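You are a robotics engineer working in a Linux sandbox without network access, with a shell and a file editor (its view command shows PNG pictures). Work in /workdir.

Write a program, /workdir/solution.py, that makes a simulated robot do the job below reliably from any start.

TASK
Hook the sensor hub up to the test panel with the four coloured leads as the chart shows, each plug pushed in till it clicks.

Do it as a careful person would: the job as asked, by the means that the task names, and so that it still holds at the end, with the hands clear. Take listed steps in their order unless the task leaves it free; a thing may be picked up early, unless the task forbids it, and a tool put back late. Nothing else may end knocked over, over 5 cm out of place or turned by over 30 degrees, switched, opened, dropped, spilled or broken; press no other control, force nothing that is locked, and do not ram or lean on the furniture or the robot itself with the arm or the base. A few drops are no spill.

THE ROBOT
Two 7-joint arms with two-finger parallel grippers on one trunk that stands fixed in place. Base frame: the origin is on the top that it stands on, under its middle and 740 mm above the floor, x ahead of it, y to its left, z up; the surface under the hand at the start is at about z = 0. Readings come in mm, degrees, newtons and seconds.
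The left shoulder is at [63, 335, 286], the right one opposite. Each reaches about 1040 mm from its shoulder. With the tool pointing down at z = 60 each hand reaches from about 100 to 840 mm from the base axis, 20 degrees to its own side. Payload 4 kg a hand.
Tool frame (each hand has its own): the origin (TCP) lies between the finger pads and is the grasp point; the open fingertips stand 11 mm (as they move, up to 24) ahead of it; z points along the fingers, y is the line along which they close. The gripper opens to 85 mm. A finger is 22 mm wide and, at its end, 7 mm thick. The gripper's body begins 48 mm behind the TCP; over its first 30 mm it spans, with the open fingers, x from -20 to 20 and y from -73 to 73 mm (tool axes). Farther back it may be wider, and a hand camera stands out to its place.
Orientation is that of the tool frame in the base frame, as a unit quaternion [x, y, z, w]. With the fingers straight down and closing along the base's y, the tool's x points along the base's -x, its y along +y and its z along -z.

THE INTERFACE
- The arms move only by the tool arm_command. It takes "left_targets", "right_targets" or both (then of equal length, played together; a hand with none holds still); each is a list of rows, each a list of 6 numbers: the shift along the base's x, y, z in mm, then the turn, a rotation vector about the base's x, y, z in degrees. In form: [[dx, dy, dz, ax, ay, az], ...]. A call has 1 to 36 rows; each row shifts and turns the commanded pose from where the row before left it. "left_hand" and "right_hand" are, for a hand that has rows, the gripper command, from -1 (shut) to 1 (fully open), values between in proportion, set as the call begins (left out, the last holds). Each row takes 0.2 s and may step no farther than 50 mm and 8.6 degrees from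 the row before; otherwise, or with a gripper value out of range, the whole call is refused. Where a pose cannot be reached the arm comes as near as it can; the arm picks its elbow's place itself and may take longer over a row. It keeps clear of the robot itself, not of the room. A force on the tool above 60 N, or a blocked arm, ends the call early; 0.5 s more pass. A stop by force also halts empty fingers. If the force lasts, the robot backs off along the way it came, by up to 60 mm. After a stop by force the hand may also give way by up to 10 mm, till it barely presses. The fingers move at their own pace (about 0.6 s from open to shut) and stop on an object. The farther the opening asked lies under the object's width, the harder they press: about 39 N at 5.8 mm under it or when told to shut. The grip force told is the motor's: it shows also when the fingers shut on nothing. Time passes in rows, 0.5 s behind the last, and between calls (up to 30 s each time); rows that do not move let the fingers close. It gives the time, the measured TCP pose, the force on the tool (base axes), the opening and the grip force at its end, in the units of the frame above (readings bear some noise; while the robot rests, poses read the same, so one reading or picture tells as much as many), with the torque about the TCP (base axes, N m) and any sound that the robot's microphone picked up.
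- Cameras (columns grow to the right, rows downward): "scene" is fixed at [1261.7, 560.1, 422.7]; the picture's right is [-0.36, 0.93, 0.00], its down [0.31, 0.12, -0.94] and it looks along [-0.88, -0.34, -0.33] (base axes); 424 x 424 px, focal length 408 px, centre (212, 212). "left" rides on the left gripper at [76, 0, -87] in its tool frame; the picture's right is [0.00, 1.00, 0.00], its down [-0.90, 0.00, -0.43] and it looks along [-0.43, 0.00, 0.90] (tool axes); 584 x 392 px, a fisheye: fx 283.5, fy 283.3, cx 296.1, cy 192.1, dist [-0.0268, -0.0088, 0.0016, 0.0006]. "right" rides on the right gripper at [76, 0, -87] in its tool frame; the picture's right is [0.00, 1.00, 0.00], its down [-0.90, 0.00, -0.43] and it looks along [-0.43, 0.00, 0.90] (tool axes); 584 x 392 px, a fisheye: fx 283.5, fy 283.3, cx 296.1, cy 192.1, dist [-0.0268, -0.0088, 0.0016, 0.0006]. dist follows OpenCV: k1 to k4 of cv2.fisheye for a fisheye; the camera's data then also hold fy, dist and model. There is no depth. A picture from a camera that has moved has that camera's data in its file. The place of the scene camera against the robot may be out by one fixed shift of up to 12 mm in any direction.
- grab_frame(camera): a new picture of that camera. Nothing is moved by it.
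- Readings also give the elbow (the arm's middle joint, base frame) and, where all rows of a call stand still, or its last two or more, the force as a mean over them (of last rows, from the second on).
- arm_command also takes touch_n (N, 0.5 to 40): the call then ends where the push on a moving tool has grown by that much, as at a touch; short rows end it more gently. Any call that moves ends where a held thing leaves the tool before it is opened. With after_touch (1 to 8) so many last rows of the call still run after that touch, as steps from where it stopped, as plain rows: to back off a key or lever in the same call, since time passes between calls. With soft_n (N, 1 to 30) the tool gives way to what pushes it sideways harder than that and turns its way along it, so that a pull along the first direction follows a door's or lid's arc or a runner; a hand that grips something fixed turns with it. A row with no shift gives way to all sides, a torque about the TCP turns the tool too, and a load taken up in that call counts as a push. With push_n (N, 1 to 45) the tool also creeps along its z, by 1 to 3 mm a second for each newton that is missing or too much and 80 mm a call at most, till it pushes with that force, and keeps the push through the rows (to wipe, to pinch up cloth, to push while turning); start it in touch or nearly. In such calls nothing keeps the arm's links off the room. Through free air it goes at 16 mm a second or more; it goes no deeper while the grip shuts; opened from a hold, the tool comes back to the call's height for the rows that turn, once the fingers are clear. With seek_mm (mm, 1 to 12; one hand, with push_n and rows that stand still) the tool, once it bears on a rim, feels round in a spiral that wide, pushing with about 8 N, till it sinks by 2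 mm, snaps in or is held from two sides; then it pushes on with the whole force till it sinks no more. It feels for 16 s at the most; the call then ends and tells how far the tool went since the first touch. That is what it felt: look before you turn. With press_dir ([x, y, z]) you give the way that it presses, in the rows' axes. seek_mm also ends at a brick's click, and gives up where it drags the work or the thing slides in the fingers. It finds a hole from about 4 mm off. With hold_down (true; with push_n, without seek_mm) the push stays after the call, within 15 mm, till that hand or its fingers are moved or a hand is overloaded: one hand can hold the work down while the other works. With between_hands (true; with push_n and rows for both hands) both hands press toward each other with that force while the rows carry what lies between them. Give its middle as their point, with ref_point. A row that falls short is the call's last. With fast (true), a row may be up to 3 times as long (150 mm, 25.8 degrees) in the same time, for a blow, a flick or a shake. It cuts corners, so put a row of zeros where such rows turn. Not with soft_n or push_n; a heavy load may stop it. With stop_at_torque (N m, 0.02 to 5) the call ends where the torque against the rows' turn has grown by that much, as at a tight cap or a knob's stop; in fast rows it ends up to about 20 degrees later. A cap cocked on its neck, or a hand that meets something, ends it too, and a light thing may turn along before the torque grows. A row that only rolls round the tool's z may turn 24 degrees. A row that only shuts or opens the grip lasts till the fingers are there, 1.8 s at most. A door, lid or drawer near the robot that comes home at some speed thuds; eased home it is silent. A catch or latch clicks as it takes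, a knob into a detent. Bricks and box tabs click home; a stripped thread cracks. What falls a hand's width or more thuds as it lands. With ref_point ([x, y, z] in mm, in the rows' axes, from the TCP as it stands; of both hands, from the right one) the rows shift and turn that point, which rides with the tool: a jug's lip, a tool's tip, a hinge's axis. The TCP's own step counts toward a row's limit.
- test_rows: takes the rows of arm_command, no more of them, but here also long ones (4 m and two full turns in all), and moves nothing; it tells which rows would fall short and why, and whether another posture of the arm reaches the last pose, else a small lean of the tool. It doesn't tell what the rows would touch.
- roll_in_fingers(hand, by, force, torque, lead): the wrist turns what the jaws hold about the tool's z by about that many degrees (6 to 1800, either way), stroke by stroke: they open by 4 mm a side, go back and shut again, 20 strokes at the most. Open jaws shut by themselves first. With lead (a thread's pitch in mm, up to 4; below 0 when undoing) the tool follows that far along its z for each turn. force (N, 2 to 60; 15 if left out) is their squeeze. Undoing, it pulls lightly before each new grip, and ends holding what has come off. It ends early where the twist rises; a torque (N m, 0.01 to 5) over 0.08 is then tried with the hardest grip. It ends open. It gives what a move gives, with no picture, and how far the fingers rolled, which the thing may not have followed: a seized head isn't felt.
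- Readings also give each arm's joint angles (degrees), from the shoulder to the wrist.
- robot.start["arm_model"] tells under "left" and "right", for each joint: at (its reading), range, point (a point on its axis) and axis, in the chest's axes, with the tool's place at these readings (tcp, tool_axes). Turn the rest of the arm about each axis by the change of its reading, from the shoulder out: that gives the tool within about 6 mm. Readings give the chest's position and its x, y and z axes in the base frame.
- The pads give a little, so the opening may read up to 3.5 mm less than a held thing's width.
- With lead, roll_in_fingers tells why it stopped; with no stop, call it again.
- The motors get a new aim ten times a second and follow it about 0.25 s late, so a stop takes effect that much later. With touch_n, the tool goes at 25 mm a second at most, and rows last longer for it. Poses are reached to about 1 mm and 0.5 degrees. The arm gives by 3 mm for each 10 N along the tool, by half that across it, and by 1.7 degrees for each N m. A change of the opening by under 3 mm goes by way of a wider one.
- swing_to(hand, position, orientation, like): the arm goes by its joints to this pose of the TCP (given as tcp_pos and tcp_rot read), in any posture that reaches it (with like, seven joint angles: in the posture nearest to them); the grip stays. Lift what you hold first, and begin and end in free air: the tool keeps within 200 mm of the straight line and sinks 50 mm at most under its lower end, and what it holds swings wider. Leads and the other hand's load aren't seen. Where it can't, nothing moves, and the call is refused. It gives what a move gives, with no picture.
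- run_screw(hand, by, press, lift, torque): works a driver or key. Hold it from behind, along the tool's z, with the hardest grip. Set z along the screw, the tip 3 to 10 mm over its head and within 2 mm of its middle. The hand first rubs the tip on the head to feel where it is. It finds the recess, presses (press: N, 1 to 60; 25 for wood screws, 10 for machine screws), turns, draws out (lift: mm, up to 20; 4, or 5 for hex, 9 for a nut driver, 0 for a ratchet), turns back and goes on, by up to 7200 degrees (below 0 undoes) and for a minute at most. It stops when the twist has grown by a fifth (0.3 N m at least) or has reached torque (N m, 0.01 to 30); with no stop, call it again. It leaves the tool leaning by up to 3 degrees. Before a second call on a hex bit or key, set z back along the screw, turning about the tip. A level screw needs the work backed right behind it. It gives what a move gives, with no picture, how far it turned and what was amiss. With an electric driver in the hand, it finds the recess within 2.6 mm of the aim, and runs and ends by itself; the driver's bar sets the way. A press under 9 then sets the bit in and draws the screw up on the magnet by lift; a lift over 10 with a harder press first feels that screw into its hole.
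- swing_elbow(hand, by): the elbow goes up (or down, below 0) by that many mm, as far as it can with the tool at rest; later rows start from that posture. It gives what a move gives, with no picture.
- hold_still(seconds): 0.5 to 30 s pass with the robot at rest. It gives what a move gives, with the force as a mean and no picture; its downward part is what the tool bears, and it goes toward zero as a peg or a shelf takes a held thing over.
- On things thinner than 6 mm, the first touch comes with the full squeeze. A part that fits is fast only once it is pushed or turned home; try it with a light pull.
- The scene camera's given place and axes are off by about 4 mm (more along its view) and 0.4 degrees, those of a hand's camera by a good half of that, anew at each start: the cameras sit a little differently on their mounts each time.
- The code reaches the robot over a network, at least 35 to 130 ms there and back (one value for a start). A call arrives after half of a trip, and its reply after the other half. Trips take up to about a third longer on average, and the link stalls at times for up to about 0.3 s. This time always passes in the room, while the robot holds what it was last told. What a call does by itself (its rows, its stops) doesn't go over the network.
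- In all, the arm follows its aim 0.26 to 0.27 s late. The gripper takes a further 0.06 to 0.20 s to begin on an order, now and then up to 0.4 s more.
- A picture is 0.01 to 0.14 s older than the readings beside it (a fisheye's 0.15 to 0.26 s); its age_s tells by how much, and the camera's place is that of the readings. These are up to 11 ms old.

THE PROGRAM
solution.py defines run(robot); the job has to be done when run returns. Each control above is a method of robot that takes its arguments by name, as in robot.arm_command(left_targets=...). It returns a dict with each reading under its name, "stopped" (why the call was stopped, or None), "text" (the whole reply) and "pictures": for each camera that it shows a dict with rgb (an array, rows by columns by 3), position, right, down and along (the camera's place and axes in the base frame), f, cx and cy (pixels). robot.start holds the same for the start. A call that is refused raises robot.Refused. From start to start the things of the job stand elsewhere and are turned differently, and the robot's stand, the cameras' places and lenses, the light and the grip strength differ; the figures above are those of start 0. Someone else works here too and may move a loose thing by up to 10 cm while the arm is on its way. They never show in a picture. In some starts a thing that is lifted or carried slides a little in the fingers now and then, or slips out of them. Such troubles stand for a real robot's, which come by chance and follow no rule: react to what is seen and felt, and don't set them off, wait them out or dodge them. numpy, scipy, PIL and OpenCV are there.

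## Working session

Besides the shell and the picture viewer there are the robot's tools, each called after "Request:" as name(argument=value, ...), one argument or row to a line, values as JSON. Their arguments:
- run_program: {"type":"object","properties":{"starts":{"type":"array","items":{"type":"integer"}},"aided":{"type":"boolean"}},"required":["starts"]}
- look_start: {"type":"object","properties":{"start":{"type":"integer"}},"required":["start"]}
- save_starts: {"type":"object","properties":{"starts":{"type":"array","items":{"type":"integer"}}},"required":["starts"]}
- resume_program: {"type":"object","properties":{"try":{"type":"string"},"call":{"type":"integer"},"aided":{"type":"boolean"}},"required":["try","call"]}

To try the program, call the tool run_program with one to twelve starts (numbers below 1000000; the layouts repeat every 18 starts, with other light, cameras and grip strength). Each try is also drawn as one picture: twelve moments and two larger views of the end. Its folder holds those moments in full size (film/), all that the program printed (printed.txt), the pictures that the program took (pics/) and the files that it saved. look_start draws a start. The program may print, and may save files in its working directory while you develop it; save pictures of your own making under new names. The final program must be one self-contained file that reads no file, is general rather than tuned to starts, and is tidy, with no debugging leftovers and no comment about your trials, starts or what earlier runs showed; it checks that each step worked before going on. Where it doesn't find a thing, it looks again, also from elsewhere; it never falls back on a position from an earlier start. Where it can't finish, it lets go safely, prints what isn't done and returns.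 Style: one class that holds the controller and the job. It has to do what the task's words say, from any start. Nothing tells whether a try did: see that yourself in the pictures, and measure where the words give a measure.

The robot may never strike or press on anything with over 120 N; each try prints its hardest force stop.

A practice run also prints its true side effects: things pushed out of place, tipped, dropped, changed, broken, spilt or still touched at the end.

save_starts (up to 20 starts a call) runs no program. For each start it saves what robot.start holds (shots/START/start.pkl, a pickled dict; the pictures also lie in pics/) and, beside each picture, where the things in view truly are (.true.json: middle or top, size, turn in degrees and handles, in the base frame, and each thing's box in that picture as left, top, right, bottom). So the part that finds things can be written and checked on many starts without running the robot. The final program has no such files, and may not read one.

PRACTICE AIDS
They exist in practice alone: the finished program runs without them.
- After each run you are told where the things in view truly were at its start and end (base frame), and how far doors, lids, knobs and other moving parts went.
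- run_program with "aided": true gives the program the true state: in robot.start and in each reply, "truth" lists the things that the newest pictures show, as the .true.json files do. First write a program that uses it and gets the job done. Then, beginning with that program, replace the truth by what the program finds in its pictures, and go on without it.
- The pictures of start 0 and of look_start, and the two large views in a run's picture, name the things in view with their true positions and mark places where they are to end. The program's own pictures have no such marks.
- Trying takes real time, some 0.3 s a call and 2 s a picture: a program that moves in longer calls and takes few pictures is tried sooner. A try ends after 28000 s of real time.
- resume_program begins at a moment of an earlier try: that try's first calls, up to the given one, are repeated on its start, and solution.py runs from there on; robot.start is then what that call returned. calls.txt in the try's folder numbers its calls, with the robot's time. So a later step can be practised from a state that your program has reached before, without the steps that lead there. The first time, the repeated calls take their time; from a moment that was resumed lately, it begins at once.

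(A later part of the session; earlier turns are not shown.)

```bash
cd /workdir; wc -l src/*; cat src/00_head.py src/10_motion.py src/20_camera.py
```

```text
  195 src/00_head.py
  276 src/10_motion.py
   90 src/20_camera.py
  104 src/30_boxes.py
   55 src/40_chart.py
  165 src/50_leads.py
  176 src/60_plan.py
  181 src/70_work.py
    9 src/90_run.py
 1251 total
"""Hook the sensor hub up to the test panel with the four coloured leads, as the chart shows.

Units are mm, degrees and newtons, in the base frame. A hand's pose is the array
[x, y, z, heading, pitch, roll]: with pitch and roll at zero the fingers point straight down and
the tool's -x, along which a held plug points, has that heading. Headings are not wrapped, so they
also tell how far the wrist is wound.
"""
import contextlib
import itertools

import cv2
import numpy as np
from scipy import ndimage, optimize, sparse
from scipy.sparse import csgraph
from scipy.spatial import cKDTree
from scipy.spatial.transform import Rotation

HANDS = ("left", "right")
UP = np.array([0.0, 0.0, 1.0])
HUES = {"yellow": (39, 72), "orange": (8, 38), "green": (85, 165), "purple": (250, 320)}
PANEL_HUE = (180, 232)
BOX_NAMES = ("hub", "panel")

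# The boxes: each has a row of four sockets in its face, with a label over each.
BOX_LENGTH, BOX_DEPTH, BOX_HEIGHT = 192.0, 64.0, 88.0
SOCKET_Z, SOCKET_OFFSETS = 52.0, 45.0 * np.array([-1.5, -0.5, 0.5, 1.5])
RING_RADIUS, HOLE_RADIUS, RING_HEIGHT = 10.5, 6.0, 1.0
LABEL_RISE, LABEL_SIZE = 24.5, (18.0, 16.0)
CHART_HEIGHT, CHART_LEAN, CHART_MIDDLE = 265.0, 30.0, 190.0

# A plug, along its axis from where the coloured body meets the collar.
PLUG_RADIUS, NOSE_RADIUS, CABLE_RADIUS = 8.0, 4.2, 2.5
PLUG_STATIONS = np.array([-42.0, -33.6, -33.5, -26.0, -19.7, 0.0])
PLUG_RADII = np.array([2.5, 2.5, 3.45, 4.85, 8.0, 8.0])
COLLAR_END, NOSE_END, LEAD_LENGTH = 15.5, 26.0, 560.0

# The arm and its hand.
WRIST_BACK, UPPER_ARM, FOREARM = 310.0, 421.0, 314.0
FINGER_TIP, FINGER_WIDTH, FINGER_THICKNESS = 23.5, 22.0, 7.0
FINGER_OUTLINE = np.array([(9.3, 8.4, 0), (9.3, 8.4, -24.5), (9.3, 2.9, -24.5), (9.3, 2.9, 10.3), (9.3, 0, 10.3),
                           (-9.7, 0, 10.3), (-9.7, 0, -24.5)])
CAMERA_PLACE = np.array([76.0, 0.0, -87.0])
CAMERA_AXES = np.array([[0.0, 1.0, 0.0], [-0.903, 0.0, -0.43], [-0.43, 0.0, 0.903]])
FULL_OPENING, GRASP_OPENING = 85.0, 28.0
HIGH, CLEAR, CARRY, HOVER = 335.0, 130.0, 92.0, 80.0     # heights of the TCP
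ON_TABLE, OVER_CABLES = 1.0, 6.0                         # heights of the fingertips at a grasp

TOUCH, TUG = 3.0, 5.0                                    # forces that end a descent, and the carrying of a lead

DEAR = 8.0              # what plugging in may cost before the plug is pulled to a better place instead
MOST_STEPS = 60
TRACE_STEP = 15.0


def unit(heading):
    """Level unit vector(s) with that heading."""
    angle = np.radians(heading)
    return np.stack([np.cos(angle), np.sin(angle), np.zeros_like(angle)], -1)


def heading_of(vector):
    return np.degrees(np.arctan2(vector[..., 1], vector[..., 0]))


def nearest_turn(angle, to=0.0):
    """The angle, plus the whole turns that bring it nearest to another."""
    return to + (angle - to + 180.0) % 360.0 - 180.0


def length(vector):
    return np.linalg.norm(vector, axis=-1)


def tool_axes(pose):
    """Matrix whose columns are the tool's axes at the pose(s)."""
    angles = np.asarray(pose, float)[..., 3:] * [1, -1, 1]
    turn = Rotation.from_euler("ZYX", angles.reshape(-1, 3), degrees=True).as_matrix()
    return (turn * [-1, 1, -1]).reshape(angles.shape[:-1] + (3, 3))


def at_level(pose, z):
    """The pose, drawn back or advanced along the fingers to that height."""
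    way = tool_axes(pose)[:, 2]
    return np.r_[pose[:3] + way * (z - pose[2]) / way[2], pose[3:]]


def project(picture, points):
    """Pixels at which a picture shows the points."""
    local = (np.asarray(points, float) - picture["position"]) @ picture["axes"].T
    off = np.hypot(local[..., 0], local[..., 1]) + 1e-9
    if picture.get("model") == "fisheye":
        angle = np.arctan2(off, local[..., 2])
        scale = angle * np.polyval([*picture["dist"][::-1], 1.0], angle ** 2) / off
    else:
        scale = 1.0 / np.maximum(local[..., 2], 1e-3)
    focal = [picture["f"], picture.get("fy", picture["f"])]
    return local[..., :2] * scale[..., None] * focal + [picture["cx"], picture["cy"]]


def rays(picture, pixels):
    """Unit directions in which a hand camera sees the pixels."""
    flat = (np.asarray(pixels, float) - [picture["cx"], picture["cy"]]) / [picture["f"], picture["fy"]]
    bent = length(flat)[..., None] + 1e-9
    angle = bent
    for _ in range(6):
        angle = bent / np.polyval([*picture["dist"][::-1], 1.0], np.minimum(angle, 1.4) ** 2)
    return np.concatenate([np.sin(angle) * flat / bent, np.cos(angle)], -1) @ picture["axes"]


def at_height(picture, pixels, z):
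    """Points at height z that lie behind the pixels."""
    way = rays(picture, pixels)
    return picture["position"] + way * (z - picture["position"][2]) / np.minimum(way[..., 2:], -1e-3)


def sample(picture, layer, points, outside=0.0):
    """Values that a layer of the picture has at the points."""
    pixels = project(picture, points)
    values = ndimage.map_coordinates(layer, [pixels[..., 1].ravel(), pixels[..., 0].ravel()], order=1, cval=outside)
    return values.reshape(pixels.shape[:-1])


def sheet(middle, right, down, width, height, step):
    """Grid of points on a rectangle, rows by columns by 3."""
    across = np.arange(-(width // (2 * step)), width // (2 * step) + 1) * step
    along = np.arange(-(height // (2 * step)), height // (2 * step) + 1) * step
    return middle + across[None, :, None] * right + along[:, None, None] * down


def edges_between(corners):
    """Edges (runs of points) from corner to corner."""
    return np.array([np.linspace(a, b, 12)[1:-1] for a, b in zip(corners, corners[1:])])


def both_sides(edges):
    """The edges and their mirror images in y, all in the same sense."""
    return np.concatenate([edges * [1, -1, 1], edges[..., ::-1, :]], -3)


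def contours(eyes, profile):
    """The edges that a round thing with that profile (x, radius) shows to each of the eyes above it."""
    along, radius = np.moveaxis(edges_between(profile), -1, 0)
    slope = np.gradient(radius, axis=-1) / np.gradient(along, axis=-1)
    cosine = np.clip((radius - slope * (along - eyes[:, None, None, 0])) / eyes[:, None, None, 2], -0.95, 0.95)
    return both_sides(np.stack(np.broadcast_arrays(along, radius * np.sqrt(1 - cosine ** 2), radius * cosine), -1))


def arc(along, radius, spread):
    """An edge that goes round the x axis, by so many degrees to each side of z."""
    angles = np.radians(np.linspace(-spread, spread, 10))
    return np.c_[np.full(10, along), radius * np.sin(angles), radius * np.cos(angles)][None]


def contrast(picture, layer, edges):
    """How clearly a layer of the picture steps down across each edge, from -1 to 1."""
    pixels = project(picture, edges)
    ways = np.gradient(pixels, axis=-2)
    across = ways[..., ::-1] * [1, -1] / length(ways)[..., None]
    sides = [ndimage.map_coordinates(layer, np.moveaxis(pixels + side * across, -1, 0)[::-1], order=1) for side in (0.9, -0.9)]
    return np.tanh((sides[0] - sides[1]) / 0.7).mean(-1)


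def grid_around(middle, steps, counts):
    """All points that lie up to so many steps from the middle, along each axis."""
    spans = [range(-count, count + 1) for count in np.broadcast_to(counts, len(middle))]
    return middle + np.array(list(itertools.product(*spans))) * steps


def climb(score, start, *stages):
    """The best point by a score, sought on one grid (steps, counts) after the other."""
    for stage in stages:
        points = grid_around(start, *stage)
        start = points[score(points).argmax()]
    return start


def gap_to_block(points, low, high):
    """Distance from an axis-aligned block, below zero inside it."""
    out = np.maximum(np.subtract(low, points), np.subtract(points, high))
    return length(np.maximum(out, 0)) + np.minimum(out.max(-1), 0)


def gap_to_rod(points, start, end, radius):
    """Distance from a rod with round ends."""
    axis = np.subtract(end, start)
    share = np.clip((points - start) @ axis / (axis @ axis), 0, 1)
    return length(points - start - share[..., None] * axis) - radius


def gap_to_post(points, foot, radius, height):
    """Distance from an upright cylinder."""
    side, top = length(points[..., :2] - foot[:2]) - radius, points[..., 2] - height
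    return np.hypot(np.maximum(side, 0), np.maximum(top, 0)) + np.minimum(np.maximum(side, top), 0)


class HookUp:
    """The controller and the job."""

    def __init__(self, robot):
        self.robot = robot
        self.now = robot.start
        chest = np.array(self.now["chest position"], float)
        self.shoulder, self.shoulder_sense, self.wrist_sense = {}, {}, {}
        for hand in HANDS:
            model = self.now["arm_model"][hand]
            self.shoulder[hand] = chest + [*model["point"][0][:2], 0.0]
            self.shoulder_sense[hand] = np.sign(model["axis"][0][2])
            self.wrist_sense[hand] = -np.sign(np.dot(model["axis"][6], model["tool_axes"][2]))
        self.opening = dict.fromkeys(HANDS, FULL_OPENING)
        self.camera_shifts = {hand: [] for hand in HANDS}
        self.boxes = []        # middle of the socket row, and the heading in which a plug goes in
        self.sockets = []      # box, place in its row, the colour it takes, and whether that is in
        self.leads = {}        # per colour: its loose plugs and the points of its cable
        self.failures = []     # the steps that came to nothing since the last plug went in
        self.heard_pop = False    # whether a plug was heard to come out since the sockets were looked at
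        self.hold = dict.fromkeys(HANDS)    # a held plug's x, z and tilt in the tool frame

    # ---------------------------------------------------------------- the arms

    def pose(self, hand):
        """The measured pose, its heading wound as far as the last joint is."""
        axes = Rotation.from_quat(self.now[hand + "_tcp_rot"]).as_matrix()
        angles = Rotation.from_matrix(axes * [-1, 1, -1]).as_euler("ZYX", degrees=True) * [1, -1, 1]
        pose = np.r_[self.now[hand + "_tcp_pos"], angles]
        wound = 180.0 + self.wrist_sense[hand] * self.now[hand + "_joint angles"][6]
        pose[3] = nearest_turn(pose[3], heading_of(self.wrist(hand, pose)) + wound)
        return pose

    def wrist(self, hand, poses):
        """Where the wrist is at the pose(s), from the shoulder."""
        return poses[..., :3] - WRIST_BACK * tool_axes(poses)[..., 2] - self.shoulder[hand]

    def reach_margin(self, hand, poses, elbow_share=0.6):
        """How far the pose(s) lie within what the arm's length and its wrist allow with the elbow up."""
        wrist, axes = self.wrist(hand, poses), tool_axes(poses)
        span, bearing = length(wrist), heading_of(wrist)
        bend = np.arccos(np.clip((FOREARM ** 2 + span ** 2 - UPPER_ARM ** 2) / (2 * FOREARM * span), -1, 1))
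        slope = (np.arcsin(wrist[..., 2] / span) - bend)[..., None]
        forearm = np.cos(slope) * unit(bearing) + np.sin(slope) * UP
        under = np.sin(slope) * unit(bearing) - np.cos(slope) * UP
        hinge = np.cross(forearm, axes[..., 2])
        wound = nearest_turn(np.degrees(np.arctan2(-(hinge * axes[..., 0]).sum(-1), (hinge * axes[..., 1]).sum(-1))),
                             poses[..., 3] - bearing)
        elbow_help = np.degrees(np.arctan(elbow_share * np.tan(np.minimum(bend, 1.3))))
        return np.min([UPPER_ARM + FOREARM - 15 - span, length(wrist[..., :2]) - 265, 2 * (140 - abs(bearing)),
                       2 * (170 + elbow_help - abs(wound - 180)), 300 * ((under * axes[..., 2]).sum(-1) - 0.12),
                       300 * ((forearm * axes[..., 2]).sum(-1) + 0.36)], 0)

    def windings(self, hand, pose):
        """The pose with each winding of the wrist that the arm can take up, the nearest first."""
        middle = nearest_turn(pose[3], heading_of(self.wrist(hand, pose)) + 180)
        poses = [np.r_[pose[:3], middle + turn, pose[4:]] for turn in (0, -360, 360)]
        present = self.pose(hand)[3]
        return sorted((p for p in poses if self.reach_margin(hand, p) > 0), key=lambda p: abs(p[3] - present))

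    @staticmethod
    def hand_balls(opening):
        """Balls [x, y, z, radius] in the tool frame that cover the hand."""
        pad, knuckle = opening / 2, 52.0 + 0.25 * min(opening, 50.0)
        tip = FINGER_TIP - max(opening - 30.0, 0.0) ** 2 / 240
        half = [(pad + 3.5, tip - 3.5, 3.5), (pad + 5, tip - 15, 5), (pad + 7, tip - 30, 6)]
        balls = [(x, side * y, z, r) for y, z, r in half for x in (-7.5, 7.5) for side in (-1, 1)]
        link = np.linspace((pad + 21, tip - 49.5), (knuckle, -69), 5)
        balls += [(x, side * y, z, 8) for y, z in link for x in (-9, 9) for side in (-1, 1)]
        balls += [(0, 0, -55, 22), (0, 0, -90, 40), (0, -35, -80, 22), (0, 35, -80, 22), (-45, 0, -85, 24),
                  (-45, 0, -110, 24), (82, 0, -98, 25), (45, -22, -160, 32), (45, 22, -160, 32)]
        balls += [(0, 0, z, 46) for z in range(-130, -311, -45)]
        return np.array(balls, float)

    @staticmethod
    def in_tool(hold):
        """A held plug's point and axis in the tool frame."""
        tilt = np.radians(hold[2])
        return np.array([hold[0], 0.0, hold[1]]), np.array([-np.cos(tilt), 0.0, np.sin(tilt)])

    def box_frame(self, box, points):
        """Points as (to the right, out of the face, height), seen from before the box."""
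        offset = points - box["middle"] * [1, 1, 0]
        return offset @ np.array([unit(box["heading"] - 90), -unit(box["heading"]), UP]).T

    def gap_to_fixtures(self, points):
        """Distance from the boxes and from the robot's trunk and arm bases."""
        origin = np.zeros(3)
        gaps = [gap_to_post(points, origin, 51, 88), gap_to_block(points, (-112, -32, 86), (82, 32, 125)),
                gap_to_rod(points, np.array([0.0, 0, 110]), (-190, 0, 810), 18)]
        for foot in self.shoulder.values():
            gaps += [gap_to_post(points, foot, 52, 200), gap_to_rod(points, foot - 30 * UP, foot + 10 * UP, 90)]
        for box in self.boxes:
            gaps.append(gap_to_block(self.box_frame(box, points), (-BOX_LENGTH / 2, -BOX_DEPTH, -50),
                                     (BOX_LENGTH / 2, RING_HEIGHT, BOX_HEIGHT)))
        return np.min(gaps, 0)

    def gap_to_chart(self, points):
        """Distance from the room behind the boxes, anywhere in which the chart may stand."""
        if not self.boxes:
            return points[..., 2] - CHART_HEIGHT
        right, out, height = np.moveaxis(self.box_frame(self.bench(), points), -1, 0)
        return np.max([out + 70 + 0.3 * height, height - CHART_HEIGHT - 10, abs(right) - 420], 0)

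    def bench(self):
        """The boxes taken as one."""
        return {"middle": np.mean([box["middle"] for box in self.boxes], 0),
                "heading": float(heading_of(sum(unit(box["heading"]) for box in self.boxes)))}

    def clearance(self, hand, poses, opening=None, other_arm=True):
        """Least distance of the hand at each pose from all that stands on the table."""
        balls = self.hand_balls(self.opening[hand] if opening is None else opening)
        if self.hold[hand] is not None:
            point, axis = self.in_tool(self.hold[hand])
            balls = np.r_[balls, [[*(point + along * axis), PLUG_RADIUS] for along in (-20, 0, NOSE_END - PLUG_RADIUS)]]
        points = poses[..., None, :3] + balls[:, :3] @ np.swapaxes(tool_axes(poses), -1, -2)
        gaps = [self.gap_to_fixtures(points), self.gap_to_chart(points)]
        for socket in self.sockets:
            if socket["filled"]:
                mouth, way = self.mouth(socket)
                gaps.append(gap_to_rod(points, mouth, mouth - 50 * way, PLUG_RADIUS))
        if other_arm:
            other = HANDS[hand == "left"]
            pose = self.pose(other)
            joints = [self.shoulder[other], np.array(self.now[other + "_elbow"]),
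                      self.shoulder[other] + self.wrist(other, pose), pose[:3]]
            gaps += [gap_to_rod(points, a, b, r) for a, b, r in zip(joints, joints[1:], (60, 60, 100))]
        return (np.min(gaps, 0) - balls[:, 3]).min(-1)

    def mouth(self, socket):
        """The middle of a socket's ring, and the way in."""
        box = self.boxes[socket["box"]]
        way = unit(box["heading"])
        return box["middle"] + SOCKET_OFFSETS[socket["place"]] * unit(box["heading"] - 90) - RING_HEIGHT * way, way

    @staticmethod
    def between(waypoints, stride=40.0, turn=8.0):
        """Poses along the waypoints, a row apart, with short rows at each leg's ends."""
        poses = [waypoints[0]]
        for start, end in zip(waypoints, waypoints[1:]):
            rows = max(length(end[:3] - start[:3]) / stride, abs(end[3:] - start[3:]).sum() / turn)
            if rows > 1e-3:
                shares = np.ones(int(np.ceil(rows)))
                if rows > 1:
                    shares = np.r_[0.4, shares, 0.4]
                poses += list(start + np.outer(np.cumsum(shares) / shares.sum(), end - start))
        return np.array(poses)

    @staticmethod
    def rows_along(poses):
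        turns = Rotation.from_matrix(tool_axes(poses))
        return np.c_[np.diff(poses[:, :3], axis=0), (turns[1:] * turns[:-1].inv()).as_rotvec(degrees=True)].tolist()

    def command(self, hand, rows, opening=None, **options):
        if opening is not None:
            self.opening[hand] = opening
            options[hand + "_hand"] = 2 * opening / FULL_OPENING - 1
        self.now = self.robot.arm_command(**{hand + "_targets": rows}, **options)
        self.heard_pop |= "pop" in str(self.now.get("heard"))
        return self.now

    def grip(self, hand, opening):
        """Set the fingers, and tell the opening that they come to."""
        return self.command(hand, [[0.0] * 6] * 3, opening)[hand + "_opening"]

    def move(self, hand, *waypoints, stride=40.0, opening=None, **options):
        """Go straight from waypoint to waypoint; false if the arm was stopped."""
        poses = self.between([self.pose(hand), *waypoints], stride)
        rows = self.rows_along(poses) if len(poses) > 1 else []
        for first in range(0, len(rows), 36):
            if self.command(hand, rows[first:first + 36], opening, **options)["stopped"]:
                return False
        return True

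    def arrived(self, hand, pose, tolerance=8.0):
        off = self.pose(hand) - pose
        return length(off[:3]) < tolerance and abs(off[3:]).max() < tolerance / 2

    def can_follow(self, hand, waypoints):
        """Ask the robot whether the arm gets along the waypoints from where it is."""
        poses = [self.pose(hand)]
        for end in waypoints:
            count = int(abs(end[3] - poses[-1][3]) // 90) + 1
            poses += list(np.linspace(poses[-1], end, count + 1)[1:])
        try:
            reply = self.robot.test_rows(**{hand + "_targets": self.rows_along(np.array(poses))})
        except self.robot.Refused:
            return False
        return hand + " hand would fall short" not in reply

    def route(self, hand, goal, start=None, lowest=CLEAR, opening=None):
        """Waypoints of a clear way to the goal: up, across (round the shoulder if need be) and down; None if there is none."""
        ends = np.array([self.pose(hand) if start is None else start, goal])
        highest = HIGH + 50 if lowest >= CLEAR else lowest + 80
        if length(ends[1, :2] - ends[0, :2]) < 25 and abs(ends[1, 3] - ends[0, 3]) < 25:
            lowest = min(lowest, ends[:, 2].max())
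        first, last = lifted = np.array([at_level(end, max(end[2], lowest)) for end in ends])
        wanted = min(15.0, self.clearance(hand, np.r_[ends, lifted], opening).min() - 2)
        slack = min(0.0, self.reach_margin(hand, ends[0]) - 2)

        def shortfall(vias):
            poses = self.between([ends[0], first, *vias, last, goal], 20.0)
            gaps, reach = self.clearance(hand, poses, opening), self.reach_margin(hand, poses)
            passable = gaps.min() > min(4.0, self.clearance(hand, ends, opening).min() - 2) and reach.min() > slack
            return not passable, np.maximum(wanted - gaps, 0).sum() + np.maximum(slack - reach, 0).sum()

        def arcs():
            yield np.zeros((0, 6))
            foot, shares = self.shoulder[hand] * [1, 1, 0], np.linspace(0, 1, 5)
            bearings, radii = heading_of(lifted[:, :3] - foot), length(lifted[:, :2] - foot[:2])
            for height, bulge, kept in itertools.product(np.linspace(lowest, highest, 5), (0, 80, -80, 160), (np.s_[1:-1], np.s_[:])):
                vias = np.linspace(first, last, 5)
                radius = np.interp(shares, (0, 1), radii) + bulge * np.sin(np.pi * shares)
                vias[:, :2] = (foot + radius[:, None] * unit(np.interp(shares, (0, 1), bearings)))[:, :2]
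                vias[:, 2] = np.maximum(vias[:, 2], height)
                yield vias[kept]

        def nudges():
            random = np.random.default_rng(0)
            for _ in range(300):
                vias = best[1].copy() if len(best[1]) else np.linspace(first, last, 5)[1:-1]
                vias[random.integers(len(vias)), :4] += random.normal(size=4) * (50, 50, 40, 20)
                vias[:, 2] = np.clip(vias[:, 2], lowest, highest)
                yield vias

        best = ((True, np.inf), None)
        for vias in itertools.chain(arcs(), nudges()):
            best = min(best, (shortfall(vias), vias), key=lambda entry: entry[0])
            if best[0] == (False, 0):
                break
        return None if best[0][0] else [first, *best[1], last, goal]

    def follow_route(self, hand, goal, opening=None, lowest=CLEAR, **options):
        waypoints = self.route(hand, goal, lowest=lowest, opening=opening)
        if waypoints is None or not self.can_follow(hand, waypoints):
            return False
        return self.move(hand, *waypoints, opening=opening, **options) and self.arrived(hand, goal)

    def travel(self, hand, goal, opening=None):
        """Take the empty hand to the goal, with the other one out of the way; by way of its parking place if need be."""
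        self.park(HANDS[hand == "left"])
        return self.follow_route(hand, goal, opening) or (self.twisted(hand) and self.park(hand) and self.follow_route(hand, goal, opening))

    def carry(self, hand, goal):
        """Take what the hand holds to the goal, unless the lead comes taut on the way."""
        return self.follow_route(hand, goal, lowest=CARRY, touch_n=TUG)

    def parking_place(self, hand):
        return self.shoulder[hand] * [1, 1, 0] + 400 * unit(70.0 * np.sign(self.shoulder[hand][1])) + (HIGH + 25) * UP

    def parked(self, hand):
        return length(self.now[hand + "_tcp_pos"] - self.parking_place(hand)) < 30

    def plain_posture(self, hand):
        """About the joint angles of a parked arm whose elbow stands over the line from shoulder to wrist."""
        bearing = heading_of(self.wrist(hand, self.pose(hand)))
        return [float(self.shoulder_sense[hand] * bearing), 12.0, 0.0, 90.0, 0.0, 80.0, self.now[hand + "_joint angles"][6]]

    def twisted(self, hand):
        """Whether the first joint is so far from its plain angle that it may come to its end."""
        return abs(self.now[hand + "_joint angles"][0] - self.plain_posture(hand)[0]) > 60

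    def park(self, hand):
        """Take a hand up and out to its own side, and untwist the arm there."""
        if self.parked(hand):
            return True
        present, goal = self.pose(hand), np.r_[self.parking_place(hand), 0, 0, 0]
        goal[3] = heading_of(self.wrist(hand, goal)) + np.clip(present[3] - heading_of(self.wrist(hand, present)), 30, 330)
        if not self.follow_route(hand, goal):
            return False
        if self.twisted(hand):
            with contextlib.suppress(self.robot.Refused):
                self.now = self.robot.swing_to(hand=hand, position=list(self.now[hand + "_tcp_pos"]),
                                               orientation=list(self.now[hand + "_tcp_rot"]), like=self.plain_posture(hand))
        return True

    # ---------------------------------------------------------------- pictures

    @staticmethod
    def develop(picture):
        """A picture with square axes, the colour cast taken out, and the layers used to find things."""
        picture = dict(picture, position=np.array(picture["position"], float), cx=picture["cx"] - 0.5, cy=picture["cy"] - 0.5)
        left, _, right = np.linalg.svd(np.array([picture["right"], picture["down"], picture["along"]], float))
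        picture["axes"] = left @ right
        rgb = picture["rgb"].astype(np.float32) / 255
        top, low = rgb.max(-1), rgb.min(-1)
        plain = (top > 0.25) & (top < 0.97) & (top - low < 0.38 * top)
        grey = np.median(rgb[plain] / rgb[plain].mean(-1, keepdims=True), 0) if plain.any() else 1.0
        rgb = (rgb / grey).astype(np.float32)
        picture["grey"] = rgb.mean(-1)
        picture["chroma"] = rgb.max(-1) - rgb.min(-1)
        picture["hue"], picture["saturation"], _ = cv2.split(cv2.cvtColor(cv2.GaussianBlur(rgb, (0, 0), 0.6), cv2.COLOR_RGB2HSV))
        return picture

    @staticmethod
    def coloured(picture, hues, saturation=0.3, chroma=0.1):
        return ((picture["hue"] > hues[0]) & (picture["hue"] < hues[1]) & (picture["saturation"] > saturation)
                & (picture["chroma"] > chroma))

    def camera_shift(self, hand, picture):
        """How far the camera sits off its given place, from where the picture shows the open fingers' edges."""
        shade, pose = np.log(picture["grey"] + 0.03), self.pose(hand)
        edges = both_sides(edges_between(FINGER_OUTLINE + [0, self.now[hand + "_opening"] / 2, 0]))
        edges = pose[:3] + edges @ tool_axes(pose).T
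        return climb(lambda shifts: contrast(picture, shade, edges - (shifts @ picture["axes"])[:, None, None]).mean(-1),
                     np.zeros(3), ((0.8, 0.8, 1.4), 8), (0.3, 3), (0.08, 3))

    def from_hand(self, hand, picture):
        """A hand camera's picture, with the camera's true place."""
        picture, shifts = self.develop(picture), self.camera_shifts[hand]
        if self.now[hand + "_opening"] > FULL_OPENING - 1 and len(shifts) < 3:
            shifts.append(self.camera_shift(hand, picture))
        if shifts:
            picture["position"] += np.median(shifts, 0) @ picture["axes"]
        return picture

    def photograph(self, hand):
        """A picture from the hand's camera, once the arm is at rest."""
        self.now = self.robot.hold_still(seconds=0.5)
        return self.from_hand(hand, self.robot.grab_frame(camera=hand)["pictures"][hand])

    def viewpoints(self, points, facing, places, hands=HANDS):
        """Hands and poses that put a camera at one of the places with the points in view, the best first."""
        sight = points[None] - places[:, None]
        distance = length(sight)
        lines = points[None, :, None] - sight[:, :, None] * np.linspace(0.08, 0.9, 22)[:, None]
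        sharpness = np.maximum(-sight @ facing / distance, 0) ** 0.5 / distance * (self.gap_to_fixtures(lines).min(-1) > 0)
        options = []
        for hand in hands:
            present = self.pose(hand)
            for heading, pitch in itertools.product(np.arange(0.0, 360.0, 15.0), (0.0, 20.0, 35.0)):
                poses = np.c_[places, np.tile([heading, pitch, 0], (len(places), 1))]
                axes = tool_axes(poses[0])
                poses[:, :3] -= axes @ CAMERA_PLACE
                poses[:, 3] = nearest_turn(heading, heading_of(self.wrist(hand, poses)) + 180)
                local = sight @ axes @ CAMERA_AXES.T
                off_axis = np.arctan2(length(local[..., :2]), local[..., 2])
                row = off_axis * local[..., 1] / (length(local[..., :2]) + 1e-9)
                seen = (off_axis < 0.95) & (row > -0.62) & (row < 0.08) & (sharpness > 0)
                effort = (length(poses[:, :3] - present[:3]) / 4000 + abs(poses[:, 3] - present[3]) / 1200
                          + pitch / 300 + 0.25 * self.parked(hand))
                worth = np.log(np.where(seen, sharpness, 1e-8)).mean(1) - effort
                usable = self.reach_margin(hand, poses, elbow_share=0.0) > 20
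                options += [(w, hand, pose) for w, pose in zip(worth[usable], poses[usable])]
        for _, hand, pose in sorted(options, key=lambda option: -option[0])[:300]:
            if self.clearance(hand, pose, FULL_OPENING, other_arm=False) > 25:
                yield hand, pose

    def views(self, points, facing, places, count=3, skip=0):
        """Pictures of the points, each from another of the places, for as long as more are asked for."""
        used = []
        for hand, pose in self.viewpoints(points, facing, places):
            if len(used) >= skip + count + 4 or count == 0:
                return
            if all(length(pose[:3] - earlier[:3]) > 50 for earlier in used):
                used.append(pose)
                if len(used) > skip and self.travel(hand, pose, FULL_OPENING):
                    count -= 1
                    yield self.photograph(hand)

    @staticmethod
    def lattice(box, rights, outs, heights):
        """Points before a box, by their places to the right, out of its face and over the table."""
        grid = np.array(list(itertools.product(rights, outs, heights)), float)
        return box["middle"] * [1, 1, 0] + grid @ np.array([unit(box["heading"] - 90), -unit(box["heading"]), UP])
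```

```bash
cd /workdir; cat src/30_boxes.py src/40_chart.py src/50_leads.py
```

```text
    # ---------------------------------------------------------------- the boxes

    def spot_panel(self, pictures):
        """Middle and long direction of the footprint that is blue in all the pictures, or None."""
        step = 4.0
        ground = sheet(np.array([400.0, 0, 0]), unit(0.0), unit(90.0), 1200, 1800, step)
        votes, counts = np.zeros(ground.shape[:2]), np.zeros(ground.shape[:2])
        for picture in pictures:
            blue = cv2.morphologyEx(self.coloured(picture, PANEL_HUE, 0.19, 0.04).astype(np.uint8), cv2.MORPH_OPEN, np.ones((3, 3)))
            layer = np.where(picture["grey"] < 0.13, np.nan, 0.0).astype(np.float32)
            for outline in cv2.findContours(blue, cv2.RETR_EXTERNAL, cv2.CHAIN_APPROX_SIMPLE)[0]:
                cv2.fillConvexPoly(layer, cv2.convexHull(outline), 1.0)
            for z in (8.0, 44.0, 80.0):
                seen = sample(picture, layer, ground + z * UP, np.nan)
                votes += np.nan_to_num(seen)
                counts += np.isfinite(seen)
        evidence = ((votes - 3 * (counts - votes)) / (3 * len(pictures))).astype(np.float32)
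        offsets = sheet(np.zeros(3), unit(0.0), unit(90.0), 220, 220, step)
        best = (0.25, None)
        for heading in np.arange(0.0, 180.0, 3.0):
            inside = (abs(offsets @ unit(heading)) < BOX_LENGTH / 2 + 4) & (abs(offsets @ unit(heading + 90)) < BOX_DEPTH / 2 + 4)
            fit = cv2.filter2D(evidence, -1, (inside / inside.sum()).astype(np.float32))
            if fit.max() > best[0]:
                best = (fit.max(), (ground[np.unravel_index(fit.argmax(), fit.shape)], heading))
        return best[1]

    @staticmethod
    def face_pattern(right, up):
        """How bright a box's face is, by the distance from the middle of the nearest socket."""
        def within(distance):
            return np.clip(0.5 - distance / 1.5, 0, 1)
        radius = np.hypot(right, up)
        label = within(abs(right) - LABEL_SIZE[0] / 2) * within(abs(up - LABEL_RISE) - LABEL_SIZE[1] / 2)
        sign = within(abs(right) - 4) * within(abs(up - LABEL_RISE) - 5.5)
        return (label - 0.45 * sign + 0.5 * within(radius - RING_RADIUS) * within(HOLE_RADIUS - radius)).astype(np.float32)

    def face_match(self, picture, box, spread=0.0):
        """How well the picture shows a face at the box's place, for each shift along it of up to spread."""
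        step, rise = 1.5, 10.0
        flat = sheet(rise * UP, unit(0.0), -UP, 180, 51, step)
        right = flat[..., 0] - SOCKET_OFFSETS[abs(flat[..., :1] - SOCKET_OFFSETS).argmin(-1)]
        points = sheet(box["middle"] + rise * UP, unit(box["heading"] - 90), -UP, 180 + 2 * spread, 51, step)
        fit = cv2.matchTemplate(sample(picture, picture["grey"], points), self.face_pattern(right, flat[..., 2]),
                                cv2.TM_CCOEFF_NORMED)[0]
        return (np.arange(len(fit)) - (len(fit) - 1) / 2) * step, fit

    @staticmethod
    def shifted(box, right, out, turn):
        return {"middle": box["middle"] + right * unit(box["heading"] - 90) - out * unit(box["heading"]),
                "heading": box["heading"] + turn}

    def find_face(self, picture, guess, rights, out, turn):
        """The best-fitting face within those ranges of the guess, and how well it fits."""
        best = (-1.0, guess)
        for right in np.arange(rights[0] + 30, rights[1], 60.0):
            for change in itertools.product(np.arange(-out, out + 1, 3.0), np.arange(-turn, turn + 1, 3.0)):
                box = self.shifted(guess, right, *change)
                shifts, fit = self.face_match(picture, box, 33.0)
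                if fit.max() > best[0]:
                    best = (fit.max(), self.shifted(box, shifts[fit.argmax()], 0, 0))
        result = optimize.minimize(lambda x: -self.face_match(picture, self.shifted(best[1], *x))[1][0], np.zeros(3),
                                   method="Nelder-Mead", options={"initial_simplex": np.r_[[np.zeros(3)], np.eye(3)], "xatol": 0.03})
        return -result.fun, self.shifted(best[1], *result.x)

    def locate_boxes(self):
        """Find the blue panel from above, then its face and the hub's beside it."""
        scene = self.develop(self.now["pictures"]["scene"])
        pictures = [scene] + [self.from_hand(hand, self.now["pictures"][hand]) for hand in HANDS]
        footprint = self.spot_panel(pictures)
        for place in ((400, 250), (400, -250), (620, 350), (620, -350), (250, 0)):
            if footprint is None:
                places = np.array([(*place, HIGH + 100.0)])
                pictures += self.views(places * [1, 1, 0], UP, places, 1)
                footprint = self.spot_panel([scene, pictures[-1]])
        if footprint is None:
            raise RuntimeError("the test panel is nowhere to be seen")
        middle, along = footprint
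        for heading in sorted((along - 90, along + 90), key=lambda h: (scene["position"] - middle) @ unit(h)):
            guess = {"middle": middle - BOX_DEPTH / 2 * unit(heading) + SOCKET_Z * UP, "heading": heading}
            places = self.lattice(guess, range(-240, 241, 60), (220, 270, 320), (410,))
            for picture in self.views(self.lattice(guess, range(-330, 331, 110), (3,), (65,)), -unit(heading), places):
                fit, panel = self.find_face(picture, guess, (-60, 60), 27, 9)
                hubs = [self.find_face(picture, panel, rights, 36, 9) for rights in ((-350, -170), (170, 350))]
                hub_fit, hub = max(hubs, key=lambda found: found[0])
                print(f"faces fit by {fit:.2f} and {hub_fit:.2f}")
                if min(fit, hub_fit) > 0.55:
                    self.boxes = [hub, panel]
                    return
        raise RuntimeError("the sockets are nowhere to be seen")

    def survey_box(self, index, skip):
        """Measure a box from close by; gives the signs on its labels."""
        box = self.boxes[index]
        places = self.lattice(box, range(-100, 101, 25), (130, 155, 180), (150, 180, 210))
        for picture in self.views(self.lattice(box, (-85, 0, 85), (3,), (40, 88)), -unit(box["heading"]), places, 3, skip):
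            fit, found = self.find_face(picture, box, (-30, 30), 12, 3)
            print(f"box {index}: {found['middle'].round(1)}, heading {found['heading']:.1f}, fit {fit:.2f}")
            if fit > 0.8:
                self.boxes[index] = found
                right = unit(found["heading"] - 90)
                return [sample(picture, picture["grey"], sheet(found["middle"] + offset * right + LABEL_RISE * UP, right, -UP, 15, 14, 0.25))
                        for offset in SOCKET_OFFSETS]
        raise RuntimeError("a box's sockets can't be made out")

    # ---------------------------------------------------------------- the chart

    def read_chart(self, picture, labels):
        """Per socket, the colour of the chart's line that ends at the sign on its label; None if unsure."""
        bench, step = self.bench(), 0.7
        rising = np.sin(np.radians(CHART_LEAN)) * unit(bench["heading"]) + np.cos(np.radians(CHART_LEAN)) * UP
        points = sheet(self.lattice(bench, (0,), (-CHART_MIDDLE,), (120,))[0], unit(bench["heading"] - 90), -rising, 900, 440, step)
        grey = sample(picture, picture["grey"], points)
        signs = [(label, scale) for label in labels for scale in np.geomspace(1.6, 3.4, 12)]
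        signs = [cv2.resize(label, None, fx=0.25 * scale / step, fy=0.25 * scale / step) for label, scale in signs]
        colours, fits = [], []
        for colour in HUES:
            painted = sample(picture, self.lead_pixels(picture, colour).astype(np.float32), points) > 0.5
            patches, count = ndimage.label(painted)
            lines = []
            for patch in range(1, count + 1):
                pixels = np.argwhere(patches == patch)[:, ::-1]
                if len(pixels) * step ** 2 > 600:
                    middle = pixels.mean(0)
                    _, spread, (along, _) = np.linalg.svd(pixels - middle, full_matrices=False)
                    extent, width = spread * np.sqrt(12 / len(pixels))
                    if extent > 12 * width and len(pixels) > 0.8 * extent * width:
                        lines.append((len(pixels), middle, along * extent))
            if not lines:
                return None
            _, middle, span = max(lines, key=lambda line: line[0])
            for end in (middle - 0.615 * span, middle + 0.615 * span):
                window = cv2.getRectSubPix(grey, (int(68 / step),) * 2, tuple(end))
                fit = [cv2.matchTemplate(window, sign, cv2.TM_CCOEFF_NORMED).max() for sign in signs]
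                fits.append(np.reshape(fit, (len(labels), -1)).max(1))
                colours.append(colour)
        fits = np.array(fits)
        sockets, ends = optimize.linear_sum_assignment(-fits.T)
        chart = [colours[end] for end in ends]
        sure = (fits[ends, sockets] > np.maximum(0.65, fits[ends].max(1) - 0.02)).all()
        return chart if sure and len(set(chart[:4])) == len(set(chart[4:])) == 4 else None

    def learn_job(self):
        """Measure the sockets and read off which lead goes into each."""
        self.locate_boxes()
        for attempt in range(2):
            labels = [label for index in range(2) for label in self.survey_box(index, attempt)]
            bench = self.bench()
            corners = np.r_[self.lattice(bench, (-280, 0, 280), (45 - CHART_MIDDLE,), (45,)),
                            self.lattice(bench, (-280, 0, 280), (-50 - CHART_MIDDLE,), (210,))]
            places = self.lattice(bench, range(-160, 161, 40), (20, 70, 120, 170), (290, 340, 390))
            for picture in self.views(corners, 0.5 * UP - 0.87 * unit(bench["heading"]), places, 3, attempt):
                chart = self.read_chart(picture, labels)
                if chart:
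                    self.sockets = [{"box": k // 4, "place": k % 4, "colour": colour, "filled": False, "tries": 0}
                                    for k, colour in enumerate(chart)]
                    print("from the left, the hub takes", *chart[:4], "and the panel", *chart[4:])
                    return
        raise RuntimeError("the chart can't be read")

    # ---------------------------------------------------------------- the leads

    def lead_pixels(self, picture, colour):
        return self.coloured(picture, HUES[colour], 0.42 if colour in ("yellow", "orange") else 0.27, 0.08)

    @staticmethod
    def plug_outline(picture, directions, point, axis):
        """For each ray, how far it is within a plug's coloured part (in pixels), and where along the plug it passes."""
        offset = point - picture["position"]
        stations = np.arange(-44.0, 10.0, 1.0)
        centres = offset + stations[:, None] * axis
        misses = np.sqrt(np.maximum((centres ** 2).sum(-1) - (directions @ centres.T) ** 2, 0))
        inside = (np.interp(stations, PLUG_STATIONS, PLUG_RADII) - misses).max(-1)
        slant = directions @ axis
        sine = np.sqrt(1 - slant ** 2)
        along = (slant * (directions @ offset) - offset @ axis) / sine ** 2
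        aside = np.cross(directions, axis) @ offset / sine
        surface = along - np.sqrt(np.maximum(PLUG_RADIUS ** 2 - aside ** 2, 0)) * slant / sine
        return np.minimum(inside, -surface * sine) * picture["f"] / length(offset), along, aside

    def fit_plug(self, picture, colour, place, guesses, stiffness):
        """Fit a plug's outline to the picture. place turns numbers into the plug's point and axis; the best of
        the guesses is refined and held near by the stiffness. Gives the numbers, and the share that matches."""
        own = self.lead_pixels(picture, colour)
        point, _ = place(guesses[0])
        column, row = project(picture, point).astype(int)
        reach = int(58 * picture["f"] / length(point - picture["position"]))
        window = np.s_[max(row - reach, 0):max(row + reach, 1), max(column - reach, 0):max(column + reach, 1)]
        if own[window].sum() < 12:
            return guesses[0], 0.0
        chroma = (picture["chroma"] * ndimage.binary_dilation(own, iterations=2))[window]
        cover = np.clip(chroma / np.maximum(0.9 * ndimage.maximum_filter(chroma, 5), 0.1), 0, 1)
        hidden = np.any([self.lead_pixels(picture, other)[window] for other in HUES if other != colour], 0)
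        usable = ~ndimage.binary_dilation(hidden)
        pixels = np.moveaxis(np.indices(own.shape)[::-1], 0, -1)[window]
        directions, cover = rays(picture, pixels[usable]), cover[usable]

        def near(numbers, every=1):
            _, along, aside = self.plug_outline(picture, directions[::every], *place(numbers))
            return np.flatnonzero((along > -41) & (along < 18) & (abs(aside) < 12)) * every

        def drawn(numbers, chosen):
            return 0.5 + 0.5 * np.tanh(self.plug_outline(picture, directions[chosen], *place(numbers))[0])

        def match(numbers, every=1):
            chosen = near(numbers, every)
            model = drawn(numbers, chosen)
            return np.minimum(model, cover[chosen]).sum() / (np.maximum(model, cover[chosen]).sum() + 1e-6)

        guess = max(guesses, key=lambda g: match(g, len(cover) // 1500 + 1))
        change = np.zeros(len(guess))
        for _ in range(2):
            chosen = near(guess + change)
            change = optimize.least_squares(lambda x: np.r_[drawn(guess + x, chosen) - cover[chosen], x * stiffness],
                                            change, max_nfev=15, xtol=1e-3).x
        return guess + change, match(guess + change)

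    def see_leads(self, picture):
        """Per colour, the loose plugs that the picture shows on the table and the points of the cable."""
        bench = self.bench()
        open_view = np.ones(picture["grey"].shape, np.uint8)
        for socket in self.sockets:
            if socket["filled"]:
                mouth, way = self.mouth(socket)
                for point in mouth - np.arange(10, 56, 4)[:, None] * way:
                    radius = 11 * picture["f"] / length(point - picture["position"])
                    cv2.circle(open_view, tuple(project(picture, point).astype(int)), int(radius), 0, -1)
        leads, thinnest = {}, int(1 + 1.6 * picture["f"] / picture["position"][2])
        for colour in HUES:
            own = ndimage.binary_opening(self.lead_pixels(picture, colour), np.ones((thinnest, thinnest)))
            patches, _ = ndimage.label(own, np.ones((3, 3)))
            own &= (np.bincount(patches.ravel()) >= 14)[patches] & (open_view > 0)
            pixels = np.argwhere(own)[:, ::-1]
            points = at_height(picture, pixels, CABLE_RADIUS + 0.5)
            right, out, _ = self.box_frame(bench, points).T
            sight = points - picture["position"]
            keep = (out > -80) & (out < 520) & (abs(right) < 620) & (length(sight) < -2.4 * sight[:, 2])
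            keep &= self.gap_to_fixtures(points) > 0
            own[tuple(pixels[~keep].T[::-1])] = False
            _, cell, size = np.unique(points[keep, :2] // 3, axis=0, return_inverse=True, return_counts=True)
            cable = np.array([np.bincount(cell.ravel(), values) / size for values in points[keep].T]).T
            leads[colour] = {"plugs": self.find_plugs(picture, colour, own), "cable": cable.reshape(-1, 3)}
        return leads

    def find_plugs(self, picture, colour, own):
        """Plugs at the thick places of a lead."""
        crossing = np.any([self.lead_pixels(picture, other) for other in HUES if other != colour], 0)
        bridged = ndimage.binary_closing(own, np.ones((3, 3)), int(900 / picture["position"][2]) + 1) & ndimage.binary_dilation(crossing)
        depth = cv2.distanceTransform((own | bridged).astype(np.uint8), cv2.DIST_L2, cv2.DIST_MASK_PRECISE)
        pixels = np.argwhere(depth > 1.9)
        points = at_height(picture, pixels[:, ::-1], PLUG_RADIUS)
        widths = (2 * depth[tuple(pixels.T)] - 1) * length(points - picture["position"]) / picture["f"]
        plugs = []
        for _ in range(5):
            if not len(widths) or widths.max() < 11:
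                break
            around = length(points - points[widths.argmax()]) < 14
            middle = points[around & (widths > 0.75 * widths.max())].mean(0)
            guesses = np.array([np.r_[(middle + 11 * unit(heading))[:2], heading] for heading in np.arange(0.0, 360.0, 20.0)])
            fits = [self.fit_plug(picture, colour, lambda g: (np.r_[g[:2], PLUG_RADIUS], unit(g[2])), half, 0.01)
                    for half in np.split(guesses, 2)]
            (x, y, heading), match = max(fits, key=lambda fit: fit[1])
            point = np.array([x, y, PLUG_RADIUS])
            collar, nose = [sample(picture, picture["grey"], sheet(point + along * unit(heading), unit(heading), unit(heading + 90), *size, 1.0), 1.0)
                            for along, size in ((7, (8, 10)), (21, (6, 6)))]
            dark_nose = np.percentile(nose, 30) < 0.35 * np.percentile(collar, 80)
            if match > (0.66 if dark_nose else 0.82) and all(length(point - plug["point"]) > 18 for plug in plugs):
                plugs.append({"colour": colour, "point": point, "heading": heading, "match": match,
                              "range": length(point - picture["position"])})
            apart = length(points - middle) > 19
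            points, widths = points[apart], widths[apart]
        return plugs

    def look_at_leads(self, skip):
        """Look down on each half of the bench; skip leaves out so many of the best places to look from."""
        bench = self.bench()
        self.leads = {colour: {"plugs": [], "cable": np.zeros((0, 3))} for colour in HUES}
        working = min(HANDS, key=self.parked)
        first = 1 if self.box_frame(bench, self.pose(working)[:3])[0] > 0 else -1
        for side in (first, -first):
            points = self.lattice(bench, side * np.array([30, 230, 430]), (20, 170, 330), (PLUG_RADIUS,))
            places = self.lattice(bench, side * np.arange(110, 331, 40), range(80, 301, 40), (300, 360))
            for picture in self.views(points, UP, places, 1, skip):
                for colour, seen in self.see_leads(picture).items():
                    lead = self.leads[colour]
                    lead["plugs"] += seen["plugs"]
                    lead["cable"] = np.r_[lead["cable"], seen["cable"][side * self.box_frame(bench, seen["cable"])[:, 0] > 0]]
        for colour, lead in self.leads.items():
            plugs = []
            for plug in sorted(lead["plugs"], key=lambda plug: plug["range"] / 3000 - plug["match"]):
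                if all(length(plug["point"] - other["point"]) > 35 for other in plugs):
                    plugs.append(plug)
            lead["plugs"] = plugs[:len(self.open_sockets(colour))]

    @staticmethod
    def find_again(thing, leads):
        """The plug, or the piece of cable, that lies nearest to where one was seen before; None if there is none."""
        lead = leads[thing["colour"]]
        if "match" in thing:
            near = [plug for plug in lead["plugs"] if length(plug["point"] - thing["point"]) < 130]
            return min(near, key=lambda plug: length(plug["point"] - thing["point"]), default=None)
        distances = length(lead["cable"] - thing["point"])
        if distances.min(initial=np.inf) > 30:
            return None
        piece = lead["cable"][length(lead["cable"] - lead["cable"][distances.argmin()]) < 15]
        return dict(thing, point=piece.mean(0), heading=heading_of(np.linalg.svd(piece - piece.mean(0))[2][0]))

    def trace(self, colour):
        """Evenly spaced points along a lead, from one end of what was seen of it to the other."""
        points = self.leads[colour]["cable"]
        if len(points) < 30:
            return points[:0]
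        tree = cKDTree(points)
        links = csgraph.minimum_spanning_tree(tree.sparse_distance_matrix(tree, 130.0))
        _, parts = csgraph.connected_components(links, directed=False)
        path = [np.flatnonzero(parts == np.bincount(parts).argmax())[0]]
        for _ in range(2):
            distances, previous = csgraph.dijkstra(links, directed=False, indices=path[0], return_predecessors=True)
            path = [np.where(np.isfinite(distances), distances, -1).argmax()]
        while previous[path[-1]] >= 0:
            path.append(previous[path[-1]])
        line = ndimage.gaussian_filter1d(points[path], 2.5, axis=0, mode="nearest")
        along = np.r_[0, np.cumsum(length(np.diff(line, axis=0)))]
        return np.array([np.interp(np.arange(0, along[-1], TRACE_STEP), along, values) for values in line.T]).T
```

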